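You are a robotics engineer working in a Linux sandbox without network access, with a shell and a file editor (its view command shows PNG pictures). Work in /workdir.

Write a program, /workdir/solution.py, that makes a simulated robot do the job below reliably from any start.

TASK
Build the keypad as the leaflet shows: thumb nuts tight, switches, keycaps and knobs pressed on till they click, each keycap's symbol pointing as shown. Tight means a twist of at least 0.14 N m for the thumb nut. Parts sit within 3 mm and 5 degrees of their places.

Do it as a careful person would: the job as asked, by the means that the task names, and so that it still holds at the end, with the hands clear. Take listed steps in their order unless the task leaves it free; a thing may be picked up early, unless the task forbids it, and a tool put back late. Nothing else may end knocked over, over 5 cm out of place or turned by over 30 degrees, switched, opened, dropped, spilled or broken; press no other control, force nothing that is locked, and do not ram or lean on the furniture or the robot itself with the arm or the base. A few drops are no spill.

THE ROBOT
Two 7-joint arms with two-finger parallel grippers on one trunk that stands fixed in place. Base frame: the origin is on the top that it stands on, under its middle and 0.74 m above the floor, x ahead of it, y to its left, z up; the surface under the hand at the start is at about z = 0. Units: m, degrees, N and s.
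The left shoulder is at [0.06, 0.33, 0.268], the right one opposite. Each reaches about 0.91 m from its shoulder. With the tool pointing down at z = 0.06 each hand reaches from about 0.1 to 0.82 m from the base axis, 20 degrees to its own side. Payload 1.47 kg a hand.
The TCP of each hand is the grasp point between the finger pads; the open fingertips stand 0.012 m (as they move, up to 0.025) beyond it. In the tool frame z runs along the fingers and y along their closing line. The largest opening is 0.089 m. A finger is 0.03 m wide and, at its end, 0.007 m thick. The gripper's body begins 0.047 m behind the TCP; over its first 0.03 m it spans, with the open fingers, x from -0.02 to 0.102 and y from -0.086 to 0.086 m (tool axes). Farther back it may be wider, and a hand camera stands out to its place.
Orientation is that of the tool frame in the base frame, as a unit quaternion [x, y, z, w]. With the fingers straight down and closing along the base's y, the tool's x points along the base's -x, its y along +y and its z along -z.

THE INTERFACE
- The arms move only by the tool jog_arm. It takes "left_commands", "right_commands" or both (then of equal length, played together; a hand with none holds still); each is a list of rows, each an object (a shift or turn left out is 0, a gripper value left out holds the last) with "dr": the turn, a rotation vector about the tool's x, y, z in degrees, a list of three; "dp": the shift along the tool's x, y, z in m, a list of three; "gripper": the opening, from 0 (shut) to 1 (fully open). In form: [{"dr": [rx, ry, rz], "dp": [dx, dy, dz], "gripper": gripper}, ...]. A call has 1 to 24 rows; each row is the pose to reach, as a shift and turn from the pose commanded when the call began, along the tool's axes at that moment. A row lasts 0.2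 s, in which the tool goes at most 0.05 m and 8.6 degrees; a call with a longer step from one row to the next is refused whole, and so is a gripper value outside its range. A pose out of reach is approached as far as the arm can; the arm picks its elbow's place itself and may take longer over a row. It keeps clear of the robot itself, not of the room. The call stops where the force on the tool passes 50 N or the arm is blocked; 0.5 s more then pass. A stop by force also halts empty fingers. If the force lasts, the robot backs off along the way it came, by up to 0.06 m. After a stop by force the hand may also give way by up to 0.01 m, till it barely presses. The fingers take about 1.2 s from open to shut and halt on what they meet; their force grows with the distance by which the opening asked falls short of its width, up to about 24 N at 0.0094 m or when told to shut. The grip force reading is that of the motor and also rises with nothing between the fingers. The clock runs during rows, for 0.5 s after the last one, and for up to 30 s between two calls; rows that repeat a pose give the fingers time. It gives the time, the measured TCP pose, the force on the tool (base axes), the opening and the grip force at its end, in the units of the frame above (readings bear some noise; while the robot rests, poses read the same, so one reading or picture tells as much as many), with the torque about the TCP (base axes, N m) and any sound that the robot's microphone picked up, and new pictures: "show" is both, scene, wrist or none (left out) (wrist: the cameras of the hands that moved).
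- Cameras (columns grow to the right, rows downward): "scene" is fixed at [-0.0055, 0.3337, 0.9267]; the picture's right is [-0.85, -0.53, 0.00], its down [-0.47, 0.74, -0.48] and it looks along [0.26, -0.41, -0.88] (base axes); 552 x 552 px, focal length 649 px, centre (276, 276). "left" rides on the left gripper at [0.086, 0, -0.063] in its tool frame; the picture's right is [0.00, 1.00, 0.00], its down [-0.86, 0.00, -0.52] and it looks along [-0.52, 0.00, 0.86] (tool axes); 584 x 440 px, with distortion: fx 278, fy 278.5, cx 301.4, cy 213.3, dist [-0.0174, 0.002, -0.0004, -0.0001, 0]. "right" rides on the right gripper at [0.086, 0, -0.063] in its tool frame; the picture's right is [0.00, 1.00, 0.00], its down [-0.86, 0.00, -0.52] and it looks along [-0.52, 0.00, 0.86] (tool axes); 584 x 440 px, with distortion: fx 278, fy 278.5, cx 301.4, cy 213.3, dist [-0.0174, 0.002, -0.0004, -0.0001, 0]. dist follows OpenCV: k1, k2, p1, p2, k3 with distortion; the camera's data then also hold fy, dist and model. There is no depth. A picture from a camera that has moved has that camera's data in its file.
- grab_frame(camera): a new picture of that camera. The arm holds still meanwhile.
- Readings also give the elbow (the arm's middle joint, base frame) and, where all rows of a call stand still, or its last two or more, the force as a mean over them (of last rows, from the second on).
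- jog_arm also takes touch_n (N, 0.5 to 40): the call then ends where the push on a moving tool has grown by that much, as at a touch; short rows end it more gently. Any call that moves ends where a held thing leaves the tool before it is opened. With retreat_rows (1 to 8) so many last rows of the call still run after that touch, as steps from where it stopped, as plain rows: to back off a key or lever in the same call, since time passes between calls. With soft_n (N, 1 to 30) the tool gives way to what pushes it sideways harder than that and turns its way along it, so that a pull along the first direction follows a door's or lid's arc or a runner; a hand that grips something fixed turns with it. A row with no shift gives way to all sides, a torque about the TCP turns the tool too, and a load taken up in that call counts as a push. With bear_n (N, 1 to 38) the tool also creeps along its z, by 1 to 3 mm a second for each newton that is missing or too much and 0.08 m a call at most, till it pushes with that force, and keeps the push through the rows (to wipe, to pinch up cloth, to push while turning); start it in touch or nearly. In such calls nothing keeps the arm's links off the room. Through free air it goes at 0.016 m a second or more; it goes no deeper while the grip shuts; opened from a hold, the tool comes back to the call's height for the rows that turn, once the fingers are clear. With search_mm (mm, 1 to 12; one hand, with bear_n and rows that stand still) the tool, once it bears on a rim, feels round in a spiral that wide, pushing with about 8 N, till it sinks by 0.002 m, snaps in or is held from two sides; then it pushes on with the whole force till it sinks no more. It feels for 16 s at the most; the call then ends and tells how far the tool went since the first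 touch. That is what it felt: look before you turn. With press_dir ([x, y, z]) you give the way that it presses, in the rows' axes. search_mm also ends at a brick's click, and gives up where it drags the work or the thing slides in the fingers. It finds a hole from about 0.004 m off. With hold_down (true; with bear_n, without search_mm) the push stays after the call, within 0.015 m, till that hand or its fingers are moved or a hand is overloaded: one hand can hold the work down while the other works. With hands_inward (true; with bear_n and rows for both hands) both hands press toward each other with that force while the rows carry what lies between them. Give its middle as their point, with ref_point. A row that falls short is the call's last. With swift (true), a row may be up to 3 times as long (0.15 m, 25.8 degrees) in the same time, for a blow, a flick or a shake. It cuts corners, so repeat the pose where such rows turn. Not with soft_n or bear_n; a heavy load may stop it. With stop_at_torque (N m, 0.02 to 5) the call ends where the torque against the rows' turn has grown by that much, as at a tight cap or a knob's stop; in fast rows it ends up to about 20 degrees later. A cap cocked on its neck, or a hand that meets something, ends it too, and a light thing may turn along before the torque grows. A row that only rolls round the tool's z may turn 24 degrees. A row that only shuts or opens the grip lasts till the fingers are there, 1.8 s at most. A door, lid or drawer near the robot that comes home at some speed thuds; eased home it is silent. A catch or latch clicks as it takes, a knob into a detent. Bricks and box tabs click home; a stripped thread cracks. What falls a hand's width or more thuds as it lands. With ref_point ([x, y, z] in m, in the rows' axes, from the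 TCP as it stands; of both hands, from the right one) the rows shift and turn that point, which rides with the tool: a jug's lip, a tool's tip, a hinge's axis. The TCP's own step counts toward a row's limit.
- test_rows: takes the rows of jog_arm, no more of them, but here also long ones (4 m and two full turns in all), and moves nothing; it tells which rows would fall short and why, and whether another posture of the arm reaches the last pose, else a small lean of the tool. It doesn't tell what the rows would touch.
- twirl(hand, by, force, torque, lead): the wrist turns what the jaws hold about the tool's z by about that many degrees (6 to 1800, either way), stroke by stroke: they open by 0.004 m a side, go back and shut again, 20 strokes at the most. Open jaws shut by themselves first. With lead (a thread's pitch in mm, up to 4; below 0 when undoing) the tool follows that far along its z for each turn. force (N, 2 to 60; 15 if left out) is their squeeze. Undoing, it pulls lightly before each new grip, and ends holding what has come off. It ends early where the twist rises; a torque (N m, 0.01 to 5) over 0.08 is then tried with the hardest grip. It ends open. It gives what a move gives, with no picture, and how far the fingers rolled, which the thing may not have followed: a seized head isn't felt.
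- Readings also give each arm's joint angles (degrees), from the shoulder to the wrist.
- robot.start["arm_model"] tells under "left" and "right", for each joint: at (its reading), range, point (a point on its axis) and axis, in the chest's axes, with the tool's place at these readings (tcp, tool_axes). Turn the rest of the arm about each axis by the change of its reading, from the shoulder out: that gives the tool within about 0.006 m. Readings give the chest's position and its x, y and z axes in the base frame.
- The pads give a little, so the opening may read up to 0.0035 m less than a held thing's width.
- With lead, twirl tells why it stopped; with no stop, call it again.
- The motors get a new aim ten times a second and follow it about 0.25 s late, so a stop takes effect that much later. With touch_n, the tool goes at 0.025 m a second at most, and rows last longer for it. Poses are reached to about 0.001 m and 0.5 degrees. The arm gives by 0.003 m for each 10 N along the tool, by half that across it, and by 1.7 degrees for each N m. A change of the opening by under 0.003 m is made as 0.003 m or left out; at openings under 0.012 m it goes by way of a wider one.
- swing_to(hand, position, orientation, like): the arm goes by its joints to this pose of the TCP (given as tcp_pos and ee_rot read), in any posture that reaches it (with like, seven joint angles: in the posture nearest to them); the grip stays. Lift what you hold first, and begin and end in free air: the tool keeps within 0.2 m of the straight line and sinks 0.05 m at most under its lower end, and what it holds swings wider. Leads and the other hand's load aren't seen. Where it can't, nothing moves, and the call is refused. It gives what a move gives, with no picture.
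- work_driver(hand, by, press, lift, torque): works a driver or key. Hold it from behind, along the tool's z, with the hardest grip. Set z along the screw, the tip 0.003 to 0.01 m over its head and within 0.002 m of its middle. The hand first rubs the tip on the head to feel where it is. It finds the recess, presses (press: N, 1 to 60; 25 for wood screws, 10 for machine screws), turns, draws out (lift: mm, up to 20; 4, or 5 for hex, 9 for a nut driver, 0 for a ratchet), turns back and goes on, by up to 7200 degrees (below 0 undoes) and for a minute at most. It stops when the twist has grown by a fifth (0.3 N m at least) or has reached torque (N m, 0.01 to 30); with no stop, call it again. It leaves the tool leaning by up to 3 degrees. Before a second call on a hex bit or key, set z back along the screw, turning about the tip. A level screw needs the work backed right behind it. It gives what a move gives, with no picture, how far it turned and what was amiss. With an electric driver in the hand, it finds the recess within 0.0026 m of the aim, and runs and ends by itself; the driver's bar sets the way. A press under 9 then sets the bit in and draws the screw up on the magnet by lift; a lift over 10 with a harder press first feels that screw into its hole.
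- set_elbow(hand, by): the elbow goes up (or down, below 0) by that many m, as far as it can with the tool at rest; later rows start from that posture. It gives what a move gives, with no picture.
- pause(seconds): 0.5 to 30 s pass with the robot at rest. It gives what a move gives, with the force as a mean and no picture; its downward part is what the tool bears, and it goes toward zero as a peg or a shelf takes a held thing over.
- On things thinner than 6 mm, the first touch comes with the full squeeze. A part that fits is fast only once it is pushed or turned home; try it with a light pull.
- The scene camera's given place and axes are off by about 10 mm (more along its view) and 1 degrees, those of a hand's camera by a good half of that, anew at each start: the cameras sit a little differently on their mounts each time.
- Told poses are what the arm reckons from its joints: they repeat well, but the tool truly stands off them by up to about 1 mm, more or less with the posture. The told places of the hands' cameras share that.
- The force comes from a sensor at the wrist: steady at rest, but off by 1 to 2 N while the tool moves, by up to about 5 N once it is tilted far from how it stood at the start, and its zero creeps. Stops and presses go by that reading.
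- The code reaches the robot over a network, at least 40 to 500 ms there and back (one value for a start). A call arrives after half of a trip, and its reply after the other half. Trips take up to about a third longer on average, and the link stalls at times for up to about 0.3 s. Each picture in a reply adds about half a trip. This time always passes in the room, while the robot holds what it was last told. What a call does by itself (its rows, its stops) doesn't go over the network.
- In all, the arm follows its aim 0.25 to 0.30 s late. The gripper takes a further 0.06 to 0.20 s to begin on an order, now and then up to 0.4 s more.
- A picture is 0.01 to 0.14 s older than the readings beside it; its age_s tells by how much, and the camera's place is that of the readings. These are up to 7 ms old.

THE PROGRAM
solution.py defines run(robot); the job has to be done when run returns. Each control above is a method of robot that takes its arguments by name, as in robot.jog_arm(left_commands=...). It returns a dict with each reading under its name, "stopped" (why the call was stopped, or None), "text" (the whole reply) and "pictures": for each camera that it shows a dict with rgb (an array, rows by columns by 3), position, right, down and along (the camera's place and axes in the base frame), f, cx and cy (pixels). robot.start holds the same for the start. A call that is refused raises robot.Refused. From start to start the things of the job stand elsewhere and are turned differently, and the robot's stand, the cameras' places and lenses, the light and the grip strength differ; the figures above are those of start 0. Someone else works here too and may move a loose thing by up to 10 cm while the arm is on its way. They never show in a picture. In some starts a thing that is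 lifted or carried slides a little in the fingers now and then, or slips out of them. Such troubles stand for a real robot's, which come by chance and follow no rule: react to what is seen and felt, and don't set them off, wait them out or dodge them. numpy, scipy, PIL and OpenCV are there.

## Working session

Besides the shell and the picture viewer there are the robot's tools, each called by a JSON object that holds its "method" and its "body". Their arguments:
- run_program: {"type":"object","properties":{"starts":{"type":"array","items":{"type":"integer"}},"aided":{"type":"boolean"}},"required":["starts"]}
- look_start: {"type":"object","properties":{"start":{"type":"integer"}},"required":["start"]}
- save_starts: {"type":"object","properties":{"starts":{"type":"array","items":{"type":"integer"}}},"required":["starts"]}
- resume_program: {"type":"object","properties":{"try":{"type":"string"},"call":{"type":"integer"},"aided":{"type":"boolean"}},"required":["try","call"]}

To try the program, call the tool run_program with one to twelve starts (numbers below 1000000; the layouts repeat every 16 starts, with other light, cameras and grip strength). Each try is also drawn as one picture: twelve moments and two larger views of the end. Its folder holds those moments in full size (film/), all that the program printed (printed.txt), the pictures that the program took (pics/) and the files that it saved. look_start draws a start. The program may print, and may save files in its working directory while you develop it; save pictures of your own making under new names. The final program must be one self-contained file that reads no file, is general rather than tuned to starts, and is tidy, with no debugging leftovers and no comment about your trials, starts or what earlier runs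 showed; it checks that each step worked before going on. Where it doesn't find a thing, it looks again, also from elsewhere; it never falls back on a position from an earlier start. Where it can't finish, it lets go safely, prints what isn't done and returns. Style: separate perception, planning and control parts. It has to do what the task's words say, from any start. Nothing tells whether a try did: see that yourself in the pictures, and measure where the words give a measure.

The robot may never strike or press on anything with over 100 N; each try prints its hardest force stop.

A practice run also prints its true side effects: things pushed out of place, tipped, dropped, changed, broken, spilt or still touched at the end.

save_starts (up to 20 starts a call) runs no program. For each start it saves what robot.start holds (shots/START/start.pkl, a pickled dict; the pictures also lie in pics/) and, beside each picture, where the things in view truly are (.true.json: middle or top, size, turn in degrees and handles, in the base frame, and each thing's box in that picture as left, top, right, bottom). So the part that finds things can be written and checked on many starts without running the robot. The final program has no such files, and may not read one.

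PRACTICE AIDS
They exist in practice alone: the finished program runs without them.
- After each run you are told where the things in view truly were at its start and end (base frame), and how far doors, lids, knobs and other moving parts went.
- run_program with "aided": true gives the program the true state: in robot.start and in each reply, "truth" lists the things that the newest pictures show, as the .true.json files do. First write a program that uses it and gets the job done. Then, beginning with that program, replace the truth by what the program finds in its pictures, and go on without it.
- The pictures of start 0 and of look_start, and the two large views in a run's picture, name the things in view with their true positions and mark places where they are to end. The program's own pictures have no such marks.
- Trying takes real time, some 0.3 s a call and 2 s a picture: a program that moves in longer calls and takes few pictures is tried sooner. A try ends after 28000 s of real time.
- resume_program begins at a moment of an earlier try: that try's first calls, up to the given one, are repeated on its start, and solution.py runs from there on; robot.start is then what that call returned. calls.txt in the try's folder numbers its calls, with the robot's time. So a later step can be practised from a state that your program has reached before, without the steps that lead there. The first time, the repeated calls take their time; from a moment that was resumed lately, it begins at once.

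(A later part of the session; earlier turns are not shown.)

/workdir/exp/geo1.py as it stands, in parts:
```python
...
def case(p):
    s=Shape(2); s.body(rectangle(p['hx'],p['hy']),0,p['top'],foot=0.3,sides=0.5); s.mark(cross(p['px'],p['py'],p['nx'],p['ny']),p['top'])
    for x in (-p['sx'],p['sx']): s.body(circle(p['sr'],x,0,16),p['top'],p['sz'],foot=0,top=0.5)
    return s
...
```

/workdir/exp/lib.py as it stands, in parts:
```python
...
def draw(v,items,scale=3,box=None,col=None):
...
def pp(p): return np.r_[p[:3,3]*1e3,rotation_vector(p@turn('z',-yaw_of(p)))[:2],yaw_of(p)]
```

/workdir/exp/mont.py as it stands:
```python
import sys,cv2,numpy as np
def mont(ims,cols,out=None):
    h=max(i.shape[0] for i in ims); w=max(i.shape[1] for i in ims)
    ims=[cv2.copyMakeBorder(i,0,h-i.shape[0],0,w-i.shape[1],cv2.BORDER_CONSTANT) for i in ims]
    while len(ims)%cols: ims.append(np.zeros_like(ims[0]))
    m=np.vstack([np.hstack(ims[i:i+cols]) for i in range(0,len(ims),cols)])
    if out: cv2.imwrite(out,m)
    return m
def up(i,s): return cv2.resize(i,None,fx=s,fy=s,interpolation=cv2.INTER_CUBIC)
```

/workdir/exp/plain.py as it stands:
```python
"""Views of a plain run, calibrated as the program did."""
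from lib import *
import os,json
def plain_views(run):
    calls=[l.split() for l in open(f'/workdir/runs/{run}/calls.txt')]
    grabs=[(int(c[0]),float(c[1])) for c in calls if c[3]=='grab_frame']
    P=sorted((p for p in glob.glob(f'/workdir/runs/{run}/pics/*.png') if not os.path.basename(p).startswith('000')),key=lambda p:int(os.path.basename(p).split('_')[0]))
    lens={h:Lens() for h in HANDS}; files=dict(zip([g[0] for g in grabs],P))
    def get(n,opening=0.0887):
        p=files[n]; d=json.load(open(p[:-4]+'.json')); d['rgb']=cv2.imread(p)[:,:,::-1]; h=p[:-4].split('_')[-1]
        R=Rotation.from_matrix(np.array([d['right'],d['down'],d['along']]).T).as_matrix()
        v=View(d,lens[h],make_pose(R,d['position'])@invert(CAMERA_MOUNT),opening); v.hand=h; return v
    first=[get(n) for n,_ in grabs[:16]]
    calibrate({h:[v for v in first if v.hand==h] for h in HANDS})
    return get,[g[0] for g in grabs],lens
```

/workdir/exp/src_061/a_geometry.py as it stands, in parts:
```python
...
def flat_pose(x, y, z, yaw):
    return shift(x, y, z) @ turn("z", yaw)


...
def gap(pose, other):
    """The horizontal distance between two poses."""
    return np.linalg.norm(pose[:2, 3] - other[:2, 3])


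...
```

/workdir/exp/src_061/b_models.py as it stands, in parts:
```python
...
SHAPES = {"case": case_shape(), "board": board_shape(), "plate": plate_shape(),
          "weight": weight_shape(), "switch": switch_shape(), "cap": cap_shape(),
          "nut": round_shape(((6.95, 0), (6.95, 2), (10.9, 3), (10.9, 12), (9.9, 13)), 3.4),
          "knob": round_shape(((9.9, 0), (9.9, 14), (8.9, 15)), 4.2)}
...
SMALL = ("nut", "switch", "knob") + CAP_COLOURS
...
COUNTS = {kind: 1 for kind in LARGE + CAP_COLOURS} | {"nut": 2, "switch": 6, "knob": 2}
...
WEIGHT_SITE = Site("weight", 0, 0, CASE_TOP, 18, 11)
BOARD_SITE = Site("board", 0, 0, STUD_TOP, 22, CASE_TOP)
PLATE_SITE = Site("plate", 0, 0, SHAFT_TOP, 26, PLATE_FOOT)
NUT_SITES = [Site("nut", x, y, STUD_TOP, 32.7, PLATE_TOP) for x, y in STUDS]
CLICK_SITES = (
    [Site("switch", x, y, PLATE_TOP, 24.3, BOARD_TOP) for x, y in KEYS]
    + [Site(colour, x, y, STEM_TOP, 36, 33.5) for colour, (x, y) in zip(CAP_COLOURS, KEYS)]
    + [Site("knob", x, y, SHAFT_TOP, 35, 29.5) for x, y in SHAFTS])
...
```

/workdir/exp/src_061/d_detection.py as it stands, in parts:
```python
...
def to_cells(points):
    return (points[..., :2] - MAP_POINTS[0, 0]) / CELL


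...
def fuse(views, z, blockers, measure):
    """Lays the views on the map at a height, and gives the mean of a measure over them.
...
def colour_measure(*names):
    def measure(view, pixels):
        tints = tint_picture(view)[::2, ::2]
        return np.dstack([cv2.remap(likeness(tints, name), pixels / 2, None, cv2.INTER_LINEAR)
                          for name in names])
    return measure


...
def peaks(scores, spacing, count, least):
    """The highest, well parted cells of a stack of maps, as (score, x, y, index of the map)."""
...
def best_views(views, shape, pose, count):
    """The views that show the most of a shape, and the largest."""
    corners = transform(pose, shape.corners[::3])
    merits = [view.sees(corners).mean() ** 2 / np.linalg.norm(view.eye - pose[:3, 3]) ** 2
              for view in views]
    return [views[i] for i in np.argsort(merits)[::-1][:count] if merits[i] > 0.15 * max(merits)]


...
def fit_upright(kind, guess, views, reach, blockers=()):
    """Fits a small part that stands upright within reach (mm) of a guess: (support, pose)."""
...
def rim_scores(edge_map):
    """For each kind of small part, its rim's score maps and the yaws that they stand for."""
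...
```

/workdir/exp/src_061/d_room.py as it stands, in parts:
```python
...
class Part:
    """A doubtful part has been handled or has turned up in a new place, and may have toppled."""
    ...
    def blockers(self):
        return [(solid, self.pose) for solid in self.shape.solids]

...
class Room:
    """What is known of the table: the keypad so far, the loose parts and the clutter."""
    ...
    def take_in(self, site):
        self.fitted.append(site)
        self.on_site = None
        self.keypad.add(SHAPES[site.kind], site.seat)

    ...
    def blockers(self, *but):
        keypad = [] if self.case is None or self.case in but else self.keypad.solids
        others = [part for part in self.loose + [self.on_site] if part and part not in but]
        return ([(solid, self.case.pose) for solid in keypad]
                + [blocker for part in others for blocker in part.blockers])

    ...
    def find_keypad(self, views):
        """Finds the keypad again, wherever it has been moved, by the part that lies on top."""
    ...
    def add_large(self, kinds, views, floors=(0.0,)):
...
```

```bash
cd /workdir/exp; cat lib.py; cat > t_2011.py <<'E'
from plain import *
get,G,lens=plain_views('061_start2011')
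calls=[l.split() for l in open('/workdir/runs/061_start2011/calls.txt')]
# list grabs with the camera position and height
out=[]
for n in G:
    v=get(n)
    out.append((n,v.hand,np.round(v.tool[:3,3],3).tolist()))
for o in out: print(o)
E
python3 t_2011.py | awk '{printf "%s%s", $0, (NR%3?"   ":"\n")}' | sed 's/[()'"'"']//g' | head -150
```

```text
import sys,pickle,glob,time; sys.path.insert(0,'/workdir/exp')
for f in sorted(glob.glob('/workdir/src/[a-z]_*.py')): exec(compile(open(f).read(),f,'exec'))
from mont import *
np.set_printoptions(suppress=True,linewidth=200,precision=2)
def draw(v,items,scale=3,box=None,col=None):
    im=cv2.resize((255*(v.rgb[:,:,::-1]/255.)**0.7).astype(np.uint8),None,fx=scale,fy=scale,interpolation=cv2.INTER_CUBIC); U=[]
    for shape,pose in items:
        o=Outline(v,shape,pose); off,cl=o.measure(1.5)
        if len(off): U.append(o.pixels)
        for u,a,c in zip(o.pixels,off,cl): cv2.circle(im,tuple(np.round((u+0.5)*scale-0.5).astype(int)),1 if scale>2 else 0,(0,255,0) if abs(a)<0.9 and c>0.4 else (0,0,255),-1)
    if box:
        c=((U[0].min(0)+U[0].max(0))/2*scale) if U else np.array(im.shape[1::-1])/2; im=cv2.getRectSubPix(im,box,tuple(map(float,c)))
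    return im
def load_views(run):
    L=pickle.load(open(f'/workdir/runs/{run}/log.pkl','rb')); lens={h:Lens() for h in HANDS}; V=[]
    for d in L:
        if d['hand'] in HANDS:
            v=View(d['pic'],lens[d['hand']],make_pose(d['R'],d['p']),d['w']); v.hand=d['hand']; v.name=d['name']; V.append(v)
    return L,V,lens
KIND={'keypad case':'case','switch plate':'plate','circuit board':'board','brass weight':'weight','key switch':'switch','thumb nut':'nut','dial knob':'knob'}
def truths(L):
    T={}
    for d in L:
        for t in d['truth'] or []:
            k=KIND.get(t['name'],t['name'].split()[0] if 'keycap' in t['name'] else None)
            if k: T[k,tuple(t['centre'])]=dict(t,kind=k)
    return list(T.values())
SURVEYS=['004_start0']+['006_start%d'%s for s in (1,2,3,5,6,9,11,13,14,15)]
def survey(run):
    P=pickle.load(open('/workdir/exp/prep.pkl','rb'))[run]; L,V,lens=load_views(run)
    for h in HANDS: lens[h].mount=P['mount'][h]; lens[h].grey=P['grey'][h]
    return V,P['T'],P['large']
def rundir(run):
    import os
    return f'/workdir/runs/{run}' if os.path.isdir(f'/workdir/runs/{run}') else sorted(glob.glob(f'/workdir/runs/{run}*'))[-1]
def get_room(d):
    room=Room(); P=lambda p: None if p is None else Part(*p)
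    room.case,room.loose=P(d['case']),[P(p) for p in d['loose']]; room.failed_grasps,room.mirages=d['failed'],d['mirages']
    for i in d['fitted']: room.take_in(SITES[i])
    room.on_site=P(d['on_site']); room.handled=d.get('handled',set(LARGE)); return room
def get_view(run,i,lens=None):
    d=pickle.load(open(f'{rundir(run)}/view{i:03d}.pkl','rb'))
    if lens is None: lens=Lens(); lens.mount,lens.grey=d['mount'],d['grey']
    elif isinstance(lens,dict): lens=lens[d['hand']]
    v=View(d['pic'],lens,d['tool'],d['opening']); v.d=d; v.hand=d['hand']; v.room=get_room(d['room']); v.index=i; return v
def get_survey(run,k):
    d=pickle.load(open(f'{rundir(run)}/survey{k}.pkl','rb')); lens={}
    for h in HANDS: lens[h]=Lens(); lens[h].mount,lens[h].grey=d['lens'][h]
    room=get_room(d['room']); room.clutter=d['clutter']
    return room,[get_view(run,i,lens) for i in d['views']],lens
def pp(p): return np.r_[p[:3,3]*1e3,rotation_vector(p@turn('z',-yaw_of(p)))[:2],yaw_of(p)]
6, left, [0.299, 0.33, 0.221]   9, left, [0.36, 0.249, 0.22]   12, left, [0.36, 0.03, 0.22]
15, left, [0.24, 0.14, 0.221]   18, left, [0.22, 0.22, 0.241]   21, left, [0.13, 0.11, 0.242]
24, left, [0.33, 0.06, 0.221]   27, left, [0.33, 0.08, 0.221]   32, right, [0.3, -0.331, 0.219]
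35, right, [0.361, -0.251, 0.22]   38, right, [0.361, -0.031, 0.219]   41, right, [0.241, -0.14, 0.22]
44, right, [0.221, -0.221, 0.239]   47, right, [0.131, -0.11, 0.24]   50, right, [0.331, -0.06, 0.219]
53, right, [0.331, -0.081, 0.219]   60, left, [0.428, 0.197, 0.097]   63, left, [0.428, 0.197, 0.062]
66, left, [0.428, 0.196, 0.042]   77, left, [0.3, 0.33, 0.22]   80, left, [0.36, 0.25, 0.22]
83, left, [0.36, 0.031, 0.22]   86, left, [0.24, 0.141, 0.221]   89, left, [0.22, 0.22, 0.241]
92, left, [0.13, 0.11, 0.241]   95, left, [0.33, 0.059, 0.22]   98, left, [0.33, 0.08, 0.22]
103, right, [0.3, -0.33, 0.219]   106, right, [0.36, -0.251, 0.218]   109, right, [0.36, -0.032, 0.218]
112, right, [0.241, -0.14, 0.218]   115, right, [0.221, -0.22, 0.239]   118, right, [0.131, -0.111, 0.239]
121, right, [0.331, -0.061, 0.219]   124, right, [0.33, -0.081, 0.219]   131, left, [0.379, 0.178, 0.084]
134, left, [0.379, 0.176, 0.05]   137, left, [0.378, 0.177, 0.029]   142, left, [0.314, -0.074, 0.057]
160, right, [0.209, 0.091, 0.086]   163, right, [0.211, 0.09, 0.051]   166, right, [0.21, 0.091, 0.031]
170, right, [0.27, -0.118, 0.081]   173, right, [0.359, -0.117, 0.081]   179, right, [0.315, -0.118, 0.107]
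184, right, [0.433, -0.155, 0.089]   187, right, [0.435, -0.155, 0.054]   190, right, [0.435, -0.155, 0.034]
194, right, [0.359, -0.073, 0.073]   197, right, [0.269, -0.075, 0.073]   202, right, [0.314, -0.073, 0.097]
206, right, [0.3, -0.33, 0.22]   209, right, [0.36, -0.25, 0.22]   212, right, [0.361, -0.032, 0.219]
215, right, [0.24, -0.14, 0.22]   218, right, [0.221, -0.22, 0.24]   221, right, [0.131, -0.11, 0.24]
224, right, [0.331, -0.06, 0.22]   227, right, [0.33, -0.081, 0.22]   233, left, [0.3, 0.33, 0.22]
236, left, [0.359, 0.25, 0.221]   239, left, [0.358, 0.029, 0.22]   242, left, [0.239, 0.14, 0.22]
245, left, [0.22, 0.22, 0.241]   248, left, [0.13, 0.11, 0.241]   251, left, [0.329, 0.059, 0.22]
254, left, [0.329, 0.08, 0.221]   260, left, [0.345, 0.146, 0.068]   263, left, [0.397, 0.142, 0.068]
266, left, [0.366, 0.185, 0.069]   269, left, [0.318, 0.051, 0.067]   272, left, [0.329, 0.001, 0.067]
275, left, [0.282, 0.023, 0.068]   278, left, [0.283, 0.015, 0.069]   281, left, [0.33, -0.008, 0.069]
284, left, [0.318, 0.043, 0.069]   291, right, [0.437, -0.278, 0.083]   294, right, [0.427, -0.296, 0.048]
297, right, [0.427, -0.296, 0.028]   302, right, [0.312, 0.009, 0.07]   313, right, [0.313, 0.008, 0.079]
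321, right, [0.309, 0.012, 0.079]   326, right, [0.234, -0.21, 0.082]   329, right, [0.235, -0.211, 0.047]
332, right, [0.233, -0.21, 0.027]   337, right, [0.316, -0.15, 0.069]   344, right, [0.316, -0.154, 0.08]
352, right, [0.312, -0.155, 0.079]   356, right, [0.309, 0.012, 0.079]   364, right, [0.309, 0.011, 0.079]
368, right, [0.311, -0.155, 0.078]   376, right, [0.312, -0.155, 0.08]   380, right, [0.31, 0.013, 0.079]
388, right, [0.31, 0.013, 0.079]   393, right, [0.095, -0.005, 0.086]   396, right, [0.106, -0.021, 0.051]
399, right, [0.105, -0.021, 0.032]   404, right, [0.328, -0.019, 0.066]   413, right, [0.327, -0.019, 0.084]
418, right, [0.304, 0.168, 0.087]   421, right, [0.311, 0.097, 0.051]   424, right, [0.311, 0.098, 0.031]
429, right, [0.328, -0.047, 0.066]   443, right, [0.329, -0.047, 0.084]   448, right, [0.352, 0.02, 0.086]
451, right, [0.369, 0.088, 0.05]   454, right, [0.368, 0.089, 0.031]   459, right, [0.329, -0.074, 0.066]
478, right, [0.328, -0.073, 0.082]   485, left, [0.253, 0.247, 0.089]   488, left, [0.253, 0.247, 0.053]
491, left, [0.253, 0.246, 0.034]   496, left, [0.29, -0.023, 0.069]   505, left, [0.29, -0.023, 0.085]
515, right, [0.194, 0.224, 0.085]   518, right, [0.213, 0.224, 0.051]   521, right, [0.213, 0.224, 0.03]
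526, right, [0.292, -0.047, 0.064]   536, right, [0.292, -0.048, 0.082]   541, right, [0.301, -0.331, 0.239]
544, right, [0.36, -0.25, 0.239]   547, right, [0.36, -0.03, 0.239]   550, right, [0.241, -0.14, 0.239]
553, right, [0.221, -0.222, 0.259]   556, right, [0.13, -0.111, 0.26]   559, right, [0.331, -0.061, 0.24]
562, right, [0.33, -0.081, 0.239]   568, left, [0.3, 0.33, 0.24]   571, left, [0.359, 0.25, 0.24]
574, left, [0.359, 0.031, 0.241]   577, left, [0.239, 0.14, 0.24]   580, left, [0.22, 0.219, 0.261]
583, left, [0.129, 0.11, 0.262]   586, left, [0.33, 0.06, 0.241]   589, left, [0.329, 0.08, 0.241]
592, left, [0.275, -0.005, 0.113]   595, left, [0.321, -0.03, 0.113]   598, left, [0.311, 0.021, 0.113]
604, left, [0.388, -0.026, 0.069]   607, left, [0.401, -0.076, 0.069]   610, left, [0.354, -0.056, 0.069]
613, left, [0.351, 0.027, 0.071]   616, left, [0.401, 0.011, 0.07]   619, left, [0.381, 0.06, 0.07]
623, left, [0.299, 0.33, 0.241]   626, left, [0.36, 0.25, 0.241]   629, left, [0.36, 0.031, 0.241]
632, left, [0.24, 0.139, 0.241]   635, left, [0.22, 0.219, 0.261]   638, left, [0.129, 0.11, 0.261]
641, left, [0.33, 0.06, 0.241]   644, left, [0.33, 0.08, 0.24]   649, right, [0.3, -0.331, 0.239]
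652, right, [0.36, -0.251, 0.24]   655, right, [0.36, -0.03, 0.24]   658, right, [0.24, -0.141, 0.239]
661, right, [0.22, -0.221, 0.26]   664, right, [0.13, -0.111, 0.26]   667, right, [0.329, -0.061, 0.239]
670, right, [0.33, -0.081, 0.239]   673, right, [0.268, -0.111, 0.113]   676, right, [0.319, -0.096, 0.113]
679, right, [0.299, -0.145, 0.113]   684, left, [0.366, 0.186, 0.068]   687, left, [0.397, 0.143, 0.068]
690, left, [0.345, 0.147, 0.068]   693, left, [0.352, 0.025, 0.069]   696, left, [0.403, 0.01, 0.069]
699, left, [0.383, 0.059, 0.069]   702, left, [0.389, -0.027, 0.07]   705, left, [0.402, -0.077, 0.07]
708, left, [0.354, -0.056, 0.07]   712, left, [0.299, 0.33, 0.24]   715, left, [0.359, 0.25, 0.24]
718, left, [0.359, 0.03, 0.241]   721, left, [0.239, 0.141, 0.24]   724, left, [0.22, 0.22, 0.26]
727, left, [0.13, 0.11, 0.261]   730, left, [0.329, 0.06, 0.241]   733, left, [0.329, 0.08, 0.241]
738, right, [0.301, -0.331, 0.24]   741, right, [0.36, -0.251, 0.239]   744, right, [0.36, -0.031, 0.239]
747, right, [0.241, -0.141, 0.239]   750, right, [0.22, -0.22, 0.259]   753, right, [0.13, -0.111, 0.259]
756, right, [0.33, -0.061, 0.239]   759, right, [0.33, -0.081, 0.239]   764, left, [0.367, 0.187, 0.068]
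767, left, [0.398, 0.145, 0.067]   770, left, [0.346, 0.147, 0.068]   773, left, [0.279, 0.023, 0.068]
776, left, [0.326, 0.0, 0.067]   779, left, [0.314, 0.051, 0.067]   782, left, [0.391, -0.029, 0.067]
785, left, [0.404, -0.079, 0.067]   788, left, [0.357, -0.058, 0.068]   792, left, [0.3, 0.33, 0.22]
795, left, [0.359, 0.251, 0.22]   798, left, [0.36, 0.03, 0.22]   801, left, [0.24, 0.14, 0.22]
804, left, [0.22, 0.22, 0.24]   807, left, [0.129, 0.11, 0.241]   810, left, [0.33, 0.061, 0.221]
813, left, [0.329, 0.08, 0.221]   818, right, [0.3, -0.331, 0.219]   821, right, [0.36, -0.251, 0.22]
824, right, [0.361, -0.031, 0.219]   827, right, [0.24, -0.141, 0.219]   830, right, [0.221, -0.221, 0.239]
833, right, [0.13, -0.111, 0.24]   836, right, [0.33, -0.06, 0.22]   839, right, [0.33, -0.081, 0.22]
842, right, [0.281, -0.054, 0.067]   845, right, [0.33, -0.034, 0.068]   848, right, [0.314, -0.085, 0.068]
851, right, [0.3, -0.142, 0.113]   854, right, [0.319, -0.094, 0.114]   857, right, [0.269, -0.11, 0.113]
865, left, [0.366, 0.186, 0.067]   868, left, [0.396, 0.143, 0.068]   871, left, [0.344, 0.147, 0.068]
874, left, [0.275, -0.005, 0.115]   877, left, [0.321, -0.03, 0.115]   880, left, [0.312, 0.02, 0.115]
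883, left, [0.316, 0.03, 0.068]   886, left, [0.328, -0.022, 0.068]   889, left, [0.281, 0.003, 0.068]
892, left, [0.45, -0.065, 0.065]   895, left, [0.456, -0.082, 0.066]   898, left, [0.455, 0.005, 0.065]
902, left, [0.3, 0.33, 0.22]   905, left, [0.36, 0.25, 0.22]   908, left, [0.359, 0.029, 0.221]
911, left, [0.24, 0.14, 0.22]   914, left, [0.22, 0.22, 0.24]   917, left, [0.13, 0.11, 0.241]
920, left, [0.329, 0.06, 0.221]   923, left, [0.33, 0.08, 0.22]   928, right, [0.301, -0.331, 0.219]
931, right, [0.36, -0.252, 0.219]   934, right, [0.361, -0.032, 0.219]   937, right, [0.24, -0.141, 0.22]
940, right, [0.221, -0.221, 0.24]   943, right, [0.131, -0.111, 0.239]   946, right, [0.33, -0.061, 0.219]
949, right, [0.33, -0.081, 0.22]   955, right, [0.269, -0.09, 0.115]   958, right, [0.318, -0.073, 0.114]
961, right, [0.301, -0.121, 0.115]   964, right, [0.303, -0.099, 0.113]   967, right, [0.319, -0.049, 0.113]
970, right, [0.271, -0.069, 0.113]   975, left, [0.367, 0.184, 0.066]   978, left, [0.398, 0.142, 0.067]
981, left, [0.345, 0.145, 0.067]   984, left, [0.28, 0.016, 0.068]   987, left, [0.327, -0.006, 0.068]
990, left, [0.315, 0.044, 0.068]   997, left, [0.3, 0.33, 0.221]   1000, left, [0.36, 0.249, 0.221]
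1003, left, [0.359, 0.03, 0.22]   1006, left, [0.24, 0.139, 0.221]   1009, left, [0.22, 0.219, 0.241]
1012, left, [0.13, 0.11, 0.24]   1015, left, [0.33, 0.06, 0.221]   1018, left, [0.331, 0.08, 0.221]
1023, right, [0.3, -0.331, 0.22]   1026, right, [0.361, -0.251, 0.22]   1029, right, [0.36, -0.031, 0.219]
1032, right, [0.24, -0.142, 0.219]   1035, right, [0.221, -0.222, 0.239]   1038, right, [0.13, -0.112, 0.239]
1041, right, [0.33, -0.06, 0.219]   1044, right, [0.33, -0.08, 0.22]   1047, right, [0.28, -0.183, 0.067]
1050, right, [0.3, -0.211, 0.067]   1053, right, [0.311, -0.243, 0.067]   1058, right, [0.343, -0.266, 0.086]
1061, right, [0.321, -0.2, 0.051]   1064, right, [0.321, -0.2, 0.031]   1069, right, [0.294, -0.077, 0.066]
1077, right, [0.293, -0.075, 0.082]   1082, right, [0.306, -0.343, 0.083]   1085, right, [0.361, -0.3, 0.048]
1088, right, [0.36, -0.3, 0.027]   1093, right, [0.327, -0.018, 0.071]   1100, right, [0.328, -0.019, 0.09]
1108, right, [0.239, -0.355, 0.052]   1111, right, [0.208, -0.339, 0.033]   1121, right, [0.121, -0.175, 0.154]
1124, right, [0.157, -0.206, 0.155]   1127, right, [0.197, -0.233, 0.155]   1135, right, [0.154, -0.223, 0.081]
1138, right, [0.159, -0.221, 0.048]   1141, right, [0.148, -0.223, 0.03]   1152, right, [0.21, -0.196, 0.082]
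1155, right, [0.278, -0.214, 0.047]   1158, right, [0.278, -0.214, 0.027]   1163, right, [0.329, -0.046, 0.072]
1170, right, [0.328, -0.046, 0.09]   1174, right, [0.51, -0.126, 0.083]   1177, right, [0.494, -0.056, 0.048]
1180, right, [0.494, -0.056, 0.028]   1186, right, [0.329, -0.081, 0.072]   1193, right, [0.329, -0.081, 0.09]
1198, right, [0.1, -0.216, 0.075]   1201, right, [0.099, -0.215, 0.046]   1204, right, [0.09, -0.228, 0.03]
1217, right, [0.248, -0.077, 0.082]   1220, right, [0.18, -0.059, 0.047]   1223, right, [0.181, -0.058, 0.027]
1229, right, [0.292, -0.021, 0.072]   1237, right, [0.291, -0.02, 0.09]   1246, left, [0.207, -0.129, 0.083]
1249, left, [0.181, -0.194, 0.048]   1252, left, [0.18, -0.195, 0.028]   1257, left, [0.292, -0.048, 0.073]
1265, left, [0.291, -0.047, 0.091]   1271, left, [0.05, -0.143, 0.084]   1274, left, [0.09, -0.124, 0.048]
1277, left, [0.09, -0.124, 0.029]   1282, left, [0.292, -0.075, 0.073]   1290, left, [0.292, -0.075, 0.092]
1297, right, [0.227, -0.186, 0.083]   1300, right, [0.191, -0.125, 0.049]   1303, right, [0.191, -0.126, 0.03]
1308, right, [0.328, -0.115, 0.077]   1329, right, [0.327, -0.115, 0.088]   1334, right, [0.072, -0.082, 0.08]
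1337, right, [0.029, -0.156, 0.048]   1340, right, [0.023, -0.166, 0.03]   1351, right, [0.248, -0.101, 0.083]
1354, right, [0.181, -0.119, 0.049]   1357, right, [0.18, -0.119, 0.029]   1362, right, [0.295, -0.116, 0.075]
1376, right, [0.295, -0.115, 0.088]   
```

```bash
cd /workdir/exp; cat > t_2011.py <<'E'
from plain import *
get,G,lens=plain_views('061_start2011')
S={'s0':(6,53),'s1':(77,124),'s2':(206,254),'s3':(541,589),'s4':(623,670),'s5':(712,759),'s6':(792,839),'s7':(902,949),'s8':(997,1044)}
P=flat_pose(0.321,-0.199,0,0)
rows=[]
for name,(a,b) in S.items():
    V=[get(n) for n in G if a<=n<=b]
    room=Room()
    if name in('s0','s1'):
        room.add_large(("board","plate","case"),V)
    else:
        room.case=Part('case',flat_pose(0.31,-0.071,0,-89))
        for s in (WEIGHT_SITE,BOARD_SITE,PLATE_SITE): room.take_in(s)
        if name!='s2':
            for s in list(NUT_SITES)+list(CLICK_SITES[:5]): room.take_in(s)
        print(name,room.find_keypad(V),pp(room.case.pose))
    B=room.blockers()
    colours=fuse(V,0.010,B,colour_measure('switch'))[...,0]
    rims=rim_scores(fuse(V,0.0115,B,edge_measure))
    colour=np.sqrt(cv2.GaussianBlur(colours,(0,0),2.5))
    sc,yaws=rims['switch']
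    c=np.round(to_cells(P[:3,3])).astype(int)
    win=(slice(c[1]-5,c[1]+6),slice(c[0]-5,c[0]+6))
    print(name,'colour',colour[win].max(),'rim',np.max(sc,0)[win].max(),'prod',(np.max(sc,0)*colour)[win].max())
    for score,x,y,i in peaks([r*colour for r in sc],0.012,14,0.02):
        g=flat_pose(x,y,0,yaws[i]); near=best_views(V,SHAPES['switch'],g,4)
        q,pose=fit_upright('switch',g,near,2,B)
        print('   %.3f %.3f %.3f q %.2f'%(score,x,y,q),'<<<' if gap(g,P)<0.01 else '')
    near=best_views(V,SHAPES['switch'],P,4)
    q,pose=fit_upright('switch',P,near,4,B); print('  direct',q,pp(pose))
    rows.append(np.hstack([draw(v,[(SHAPES['switch'],pose)],4,(200,200)) for v in near]))
cv2.imwrite('/workdir/v/a.png',np.hstack([np.vstack(rows[:5]),np.vstack(rows[5:]+[np.zeros_like(rows[0])])]))
E
python3 t_2011.py
```

```text
s0 colour 0.83029413 rim 0.2888771 prod 0.19502892
   0.243 0.213 0.224 q 0.67 
   0.236 0.366 0.089 q 0.71 
   0.234 0.249 0.246 q 0.66 
   0.231 0.311 0.096 q 0.69 
   0.195 0.320 -0.201 q 0.40 <<<
   0.189 0.023 -0.168 q 0.17 
   0.187 0.191 -0.127 q 0.18 
   0.160 0.105 -0.021 q 0.55 
   0.126 0.555 -0.183 q 0.27 
   0.108 0.417 0.158 q 0.23 
   0.099 0.401 0.156 q 0.20 
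   0.086 0.323 -0.186 q 0.12 
   0.081 0.542 0.011 q 0.26 
   0.075 0.588 0.042 q 0.28 
  direct 0.3695927408002709 [ 321.27 -200.61   -0.02   -0.      0.     16.35]
s1 colour 0.83935064 rim 0.2703392 prod 0.17733085
   0.277 0.366 0.089 q 0.58 
   0.270 0.249 0.246 q 0.70 
   0.240 0.213 0.224 q 0.70 
   0.213 0.311 0.096 q 0.53 
   0.187 0.189 -0.127 q 0.20 
   0.177 0.320 -0.201 q 0.42 <<<
   0.176 0.021 -0.166 q 0.17 
   0.144 0.105 -0.021 q 0.39 
   0.102 0.554 -0.184 q 0.20 
   0.094 0.321 -0.186 q 0.12 
   0.093 0.543 0.011 q 0.28 
   0.088 0.585 0.045 q 0.35 
   0.069 0.608 -0.219 q 0.17 
   0.066 0.587 0.111 q 0.21 
  direct 0.38374482832862966 [ 321.17 -200.46   -0.02   -0.      0.     17.34]
s2 True [313.86 -74.95  -1.43  -0.    -0.   -88.72]
s2 colour 0.8136551 rim 0.28378797 prod 0.18385388
   0.234 0.311 0.098 q 0.70 
   0.233 0.213 0.224 q 0.71 
   0.232 0.249 0.246 q 0.65 
   0.224 0.366 0.089 q 0.69 
   0.207 0.021 -0.166 q 0.18 
   0.204 0.191 -0.127 q 0.14 
   0.184 0.320 -0.201 q 0.41 <<<
   0.128 0.105 -0.021 q 0.51 
   0.120 0.321 -0.186 q 0.15 
   0.100 0.561 -0.178 q 0.23 
   0.079 0.582 0.068 q 0.24 
   0.066 0.030 0.282 q 0.24 
   0.063 0.542 0.009 q 0.27 
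   0.062 0.600 -0.180 q 0.26 
  direct 0.41089708946482856 [ 321.1  -199.9    -0.02   -0.      0.     16.08]
s3 True [310.92 -71.32  -1.61  -0.     0.   -89.3 ]
s3 colour 0.82562786 rim 0.31232536 prod 0.20786901
   0.220 0.021 -0.168 q 0.18 
   0.213 0.189 -0.127 q 0.15 
   0.208 0.321 -0.201 q 0.35 <<<
   0.097 0.554 -0.181 q 0.24 
   0.079 0.540 0.011 q 0.23 
   0.073 0.608 0.026 q 0.23 
   0.068 0.323 -0.180 q 0.11 
   0.068 0.572 0.021 q 0.22 
   0.064 0.033 -0.163 q 0.20 
   0.059 -0.070 0.012 q 0.20 
   0.057 0.594 0.035 q 0.21 
   0.056 0.582 0.008 q 0.20 
   0.054 0.552 -0.196 q 0.26 
   0.053 0.030 0.282 q 0.29 
  direct 0.3627127033939153 [ 321.92 -199.71   -0.02   -0.      0.     16.03]
s4 True [310.85 -71.32  -1.4   -0.     0.   -89.3 ]
s4 colour 0.83037436 rim 0.2829006 prod 0.1931313
   0.209 0.021 -0.166 q 0.18 
   0.208 0.189 -0.127 q 0.12 
   0.193 0.321 -0.199 q 0.40 <<<
   0.106 0.554 -0.184 q 0.19 
   0.090 0.584 0.114 q 0.24 
   0.090 0.542 0.011 q 0.22 
   0.070 0.609 -0.220 q 0.17 
   0.070 0.605 0.032 q 0.25 
   0.069 0.596 -0.213 q 0.12 
   0.067 0.560 -0.199 q 0.17 
   0.066 0.567 0.024 q 0.23 
   0.064 0.566 -0.006 q 0.12 
   0.064 0.329 -0.181 q 0.09 
   0.063 0.560 0.012 q 0.17 
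  direct 0.4028049809318997 [ 321.28 -199.72   -0.01   -0.      0.     16.41]
s5 True [310.38 -71.32  -1.3   -0.     0.   -89.23]
s5 colour 0.8169292 rim 0.31268042 prod 0.2101475
   0.252 0.021 -0.166 q 0.20 
   0.210 0.321 -0.201 q 0.40 <<<
   0.199 0.189 -0.127 q 0.18 
   0.084 0.323 -0.181 q 0.13 
   0.078 0.554 -0.190 q 0.16 
   0.074 0.596 -0.177 q 0.26 
   0.070 0.540 0.011 q 0.26 
   0.068 0.033 -0.163 q 0.21 
   0.063 0.030 0.282 q 0.19 
   0.060 0.591 0.063 q 0.30 
   0.058 0.582 0.008 q 0.18 
   0.058 0.593 0.143 q 0.28 
   0.057 0.572 0.021 q 0.22 
   0.057 0.561 -0.178 q 0.15 
  direct 0.3871495676736993 [ 321.15 -199.5    -0.01   -0.      0.     15.57]
s6 True [310.89 -71.42  -1.68  -0.     0.   -89.29]
s6 colour 0.81750894 rim 0.28264636 prod 0.1975749
   0.204 0.189 -0.127 q 0.16 
   0.202 0.021 -0.166 q 0.15 
   0.198 0.321 -0.199 q 0.36 <<<
   0.109 0.555 -0.183 q 0.27 
   0.087 0.542 0.011 q 0.28 
   0.085 0.323 -0.181 q 0.10 
   0.078 0.587 0.170 q 0.18 
   0.066 -0.078 0.008 q 0.20 
   0.064 0.573 0.020 q 0.23 
   0.064 0.032 -0.160 q 0.19 
   0.062 0.588 0.042 q 0.28 
   0.061 -0.066 0.000 q 0.19 
   0.060 0.585 0.006 q 0.16 
   0.060 0.560 0.011 q 0.22 
  direct 0.3568291995395771 [ 321.15 -199.61   -0.01   -0.      0.     16.44]
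s7 True [310.7  -71.54  -1.97  -0.     0.   -89.3 ]
s7 colour 0.81742203 rim 0.27787375 prod 0.18797436
   0.200 0.189 -0.127 q 0.20 
   0.196 0.021 -0.166 q 0.17 
   0.188 0.321 -0.199 q 0.30 <<<
   0.103 0.554 -0.184 q 0.20 
   0.093 0.543 0.011 q 0.28 
   0.086 0.585 0.044 q 0.35 
   0.073 0.600 -0.216 q 0.07 
   0.070 0.612 -0.222 q 0.19 
   0.067 0.324 -0.181 q 0.11 
   0.066 0.588 0.113 q 0.25 
   0.065 0.030 0.282 q 0.29 
   0.065 0.608 0.033 q 0.21 
   0.061 0.567 -0.006 q 0.10 
   0.061 0.561 0.012 q 0.22 
  direct 0.29553231646661704 [ 321.13 -200.49   -0.02   -0.      0.     17.49]
s8 True [310.82 -71.1   -0.76  -0.    -0.   -89.23]
s8 colour 0.82469386 rim 0.33083132 prod 0.22762008
   0.250 0.021 -0.166 q 0.18 
   0.228 0.321 -0.201 q 0.40 <<<
   0.195 0.189 -0.127 q 0.11 
   0.110 0.561 -0.178 q 0.20 
   0.086 0.582 0.068 q 0.25 
   0.083 0.599 0.152 q 0.24 
   0.080 0.324 -0.181 q 0.08 
   0.076 0.591 0.131 q 0.25 
   0.070 0.573 0.020 q 0.20 
   0.065 0.591 0.087 q 0.30 
   0.062 0.033 -0.162 q 0.21 
   0.060 0.560 -0.195 q 0.21 
   0.056 0.600 -0.180 q 0.22 
   0.054 0.584 0.008 q 0.19 
  direct 0.38919151124748586 [ 321.24 -199.65   -0.01   -0.      0.     17.42]
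```

View /workdir/v/a.png

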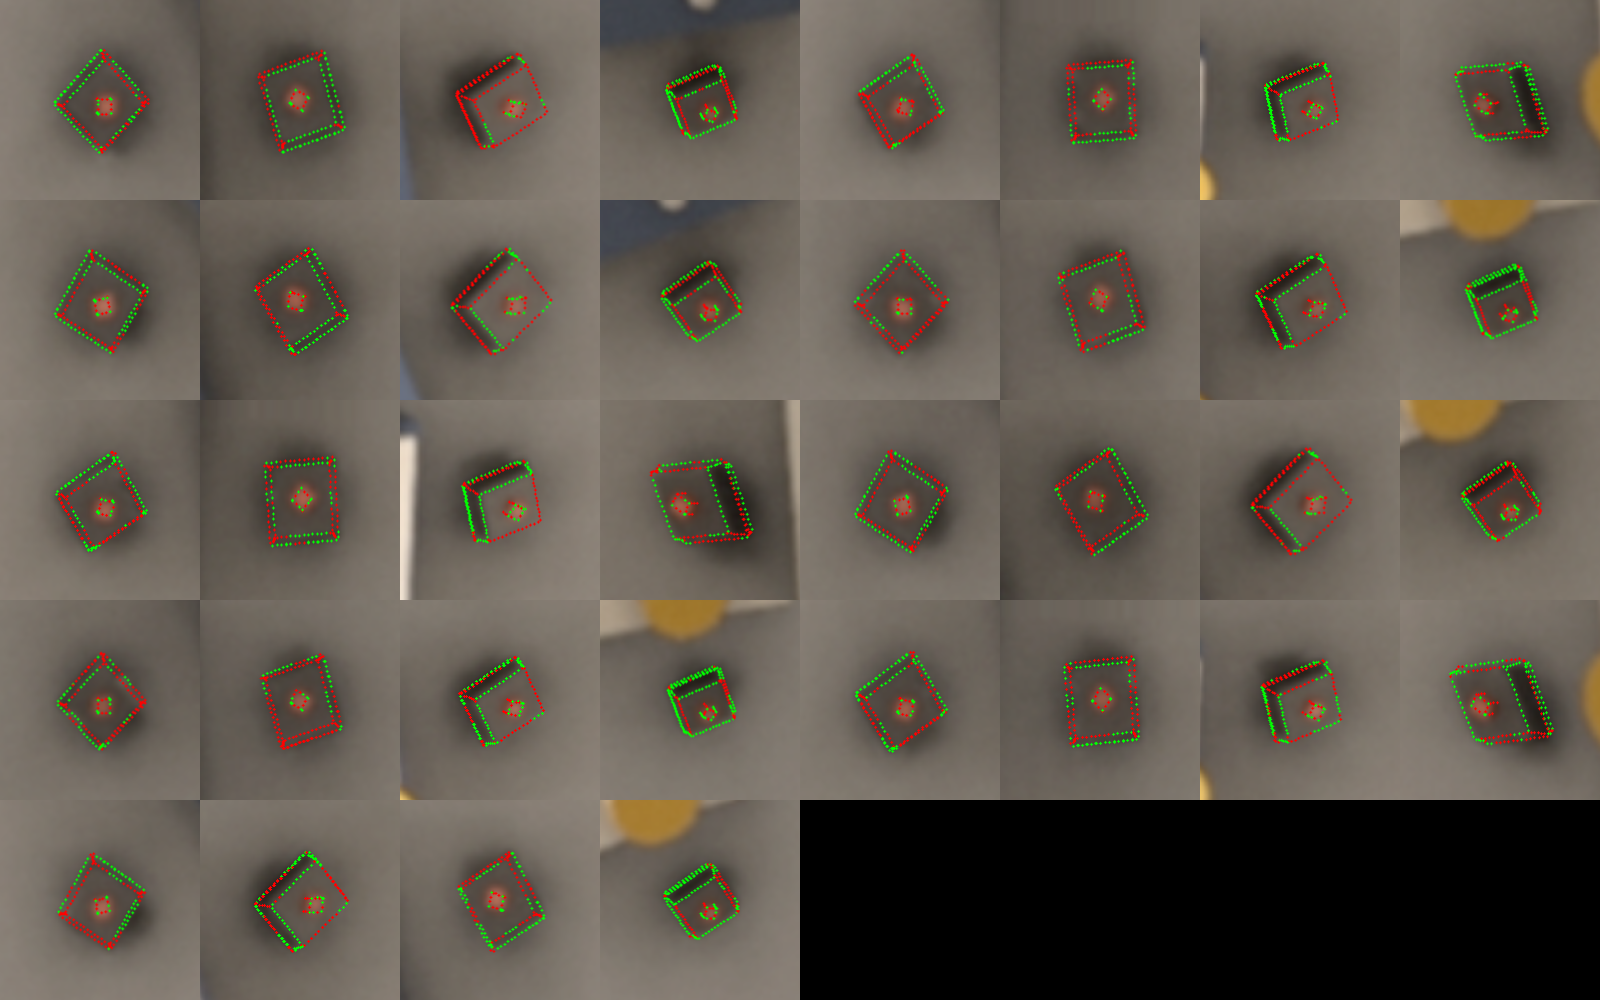

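```bash
cd /workdir; ls runs | sed 's/_start.*//' | sort | uniq -c | awk '{printf "%s:%s ", $2,$1}'; echo; df -h /workdir | tail -1; nproc; for r in runs/05[0-9]_* runs/06*; do echo -n "$(basename $r):$(ls $r/pics 2>/dev/null | grep -c png) "; done
```

```text
002:1 003:1 004:1 005:1 006:10 007:1 008:1 009:1 010:1 011:1 012:1 013:1 014:1 015:1 016:1 017:1 018:1 019:1 030:1 031:12 032:1 033:8 034:1 035:1 036:6 037:1 038:8 039:8 040:8 041:1 042:8 043:1 044:6 045:4 046:8 047:8 048:1 049:8 050:2 051:8 052:5 053:5 054:4 055:5 056:1 057:1 058:8 059:1 060:1 061:8 tmp55:1 
/dev/vda        252G   21G   61G  26% /
2
050_start1002:35 050_start1013:54 051_start65:116 051_start67:87 051_start68:87 051_start71:90 051_start73:109 051_start74:101 051_start76:90 051_start79:200 052_start65:217 052_start67:197 052_start68:192 052_start73:176 052_start74:240 053_start64:168 053_start69:181 053_start70:145 053_start75:161 053_start78:152 054_start66:187 054_start72:301 054_start77:118 054_start79:98 055_start72:193 055_start77:135 055_start79:209 055_start80:144 055_start83:157 056_start79:40 057_start79:44 058_start2000:237 058_start2001:234 058_start2002:151 058_start2003:167 058_start2004:256 058_start2005:189 058_start2006:298 058_start2007:228 059_start2006:2 060_start2006:1 061_start2008:158 061_start2009:154 061_start2010:195 061_start2011:340 061_start2012:167 061_start2013:180 061_start2014:148 061_start2015:235 
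```

```bash
cd /workdir/exp; cat > t_weak.py <<'E'
from plain import *
runs=sys.argv[2:]; out=[]
for run in runs:
    try:
        get,G,lens=plain_views(run)
        V=[get(n) for n in G[:16]]
        room=Room(); room.add_large(("board","plate","case"),V); room.add_large(("weight",),V)
    except Exception as e:
        print(run,'skip',repr(e)); continue
    B=room.blockers()
    colours=fuse(V,0.010,B,colour_measure(*SMALL)); rims=rim_scores(fuse(V,0.0115,B,edge_measure)); fits=[]
    for layer,kind in enumerate(SMALL):
        colour=np.sqrt(cv2.GaussianBlur(colours[...,layer],(0,0),2.5)); scores,yaws=rims[kind]
        for score,x,y,i in peaks([r*colour for r in scores],0.012,2+2*COUNTS[kind],0.06):
            g=flat_pose(x,y,0,yaws[i]); near=best_views(V,SHAPES[kind],g,4)
            q,pose=fit_upright(kind,g,near,2,B)
            fits.append((q,score,kind,pose,[draw(v,[(SHAPES[kind],pose)],2,(100,100)) for v in near[:1]][0] if near else None))
    out.append((run,fits))
    found=[]
    for q,s,kind,pose,im in sorted(fits,key=lambda f:-f[0]**2*np.sqrt(f[1])):
        if q>0.2 and sum(k==kind for k,_,_,_ in found)<COUNTS[kind] and all(gap(pose,o)>0.013 for _,o,_,_ in found): found.append((kind,pose,q,s))
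    print(run,'strong',sum(f[2]>0.42 for f in found),'min',['%s %.2f %.2f'%(f[0],f[2],f[3]) for f in sorted([f for f in found if f[2]>0.42],key=lambda f:f[2])[:2]],'weak',['%s q%.2f s%.2f (%.3f %.3f)'%(f[0],f[2],f[3],*f[1][:2,3]) for f in found if f[2]<=0.42],flush=True)
pickle.dump(out,open(f'weak{sys.argv[1]}.pkl','wb'))
E
A=$(cd ../runs; ls -d 058_* 051_* 052_* 046_*); B=$(cd ../runs; ls -d 061_* 053_* 054_* 055_* 047_*)
(OMP_NUM_THREADS=1 timeout 560 python3 t_weak.py A $A > weakA.txt 2>&1 &) ; OMP_NUM_THREADS=1 timeout 560 python3 t_weak.py B $B > weakB.txt 2>&1; sleep 10; cat weakA.txt weakB.txt
```

```text
046_start48 strong 16 min ['switch 0.50 0.23', 'nut 0.54 0.57'] weak []
046_start56 strong 16 min ['switch 0.57 0.27', 'green 0.61 0.33'] weak []
046_start57 strong 16 min ['nut 0.56 0.59', 'switch 0.60 0.25'] weak []
046_start58 strong 15 min ['switch 0.53 0.27', 'switch 0.54 0.24'] weak []
046_start59 strong 16 min ['switch 0.49 0.20', 'switch 0.54 0.22'] weak []
046_start61 strong 8 min ['switch 0.45 0.18', 'nut 0.49 0.46'] weak ['blue q0.38 s0.09 (0.510 0.177)', 'knob q0.34 s0.14 (0.496 0.156)', 'red q0.28 s0.15 (0.545 0.183)', 'yellow q0.30 s0.11 (0.504 -0.024)', 'switch q0.28 s0.09 (0.604 -0.052)', 'switch q0.20 s0.12 (0.467 -0.080)', 'switch q0.21 s0.08 (-0.066 -0.012)']
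046_start63 strong 16 min ['switch 0.58 0.29', 'purple 0.62 0.36'] weak []
046_start64 strong 16 min ['green 0.58 0.26', 'switch 0.60 0.23'] weak []
051_start65 strong 16 min ['switch 0.46 0.16', 'switch 0.50 0.21'] weak []
051_start67 strong 15 min ['switch 0.56 0.25', 'nut 0.59 0.58'] weak ['blue q0.28 s0.15 (0.556 -0.114)']
051_start68 strong 16 min ['switch 0.59 0.24', 'knob 0.66 0.44'] weak []
051_start71 strong 16 min ['switch 0.61 0.25', 'switch 0.63 0.26'] weak []
047_start1008 strong 16 min ['switch 0.45 0.27', 'green 0.50 0.20'] weak []
047_start1009 strong 16 min ['switch 0.59 0.25', 'switch 0.59 0.25'] weak []
047_start1010 strong 16 min ['switch 0.58 0.27', 'purple 0.63 0.37'] weak []
047_start1011 strong 15 min ['switch 0.61 0.20', 'switch 0.62 0.24'] weak ['blue q0.34 s0.11 (0.552 -0.115)']
047_start1012 strong 16 min ['knob 0.65 0.48', 'switch 0.66 0.30'] weak []
047_start1013 strong 16 min ['switch 0.58 0.26', 'switch 0.60 0.27'] weak []
047_start1014 strong 16 min ['switch 0.58 0.21', 'switch 0.61 0.29'] weak []
047_start1015 strong 16 min ['switch 0.47 0.24', 'switch 0.58 0.22'] weak []
053_start64 strong 16 min ['green 0.58 0.26', 'switch 0.58 0.23'] weak []
053_start69 strong 16 min ['switch 0.59 0.28', 'switch 0.59 0.26'] weak []
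053_start70 strong 16 min ['switch 0.46 0.21', 'blue 0.54 0.24'] weak []
```

```bash
cd /workdir/exp; head -c 1800 ../runs/046_start61/printed.txt; echo; ls ../runs/046_start61/pics | grep png | head -24 | tr '\n' ' '; grep -c grab_frame ../runs/046_start61/calls.txt;  ls ../runs/046_start61/pics | grep -c png
```

```text
The keypad is built.

000_left.png 000_right.png 000_scene.png 010_left.png 040_right.png 043_right.png 047_right.png 051_right.png 054_right.png 058_right.png 061_right.png 065_right.png 082_left.png 085_left.png 089_left.png 095_left.png 114_left.png 118_left.png 122_left.png 128_left.png 131_left.png 137_left.png 145_right.png 149_right.png 146
149
```

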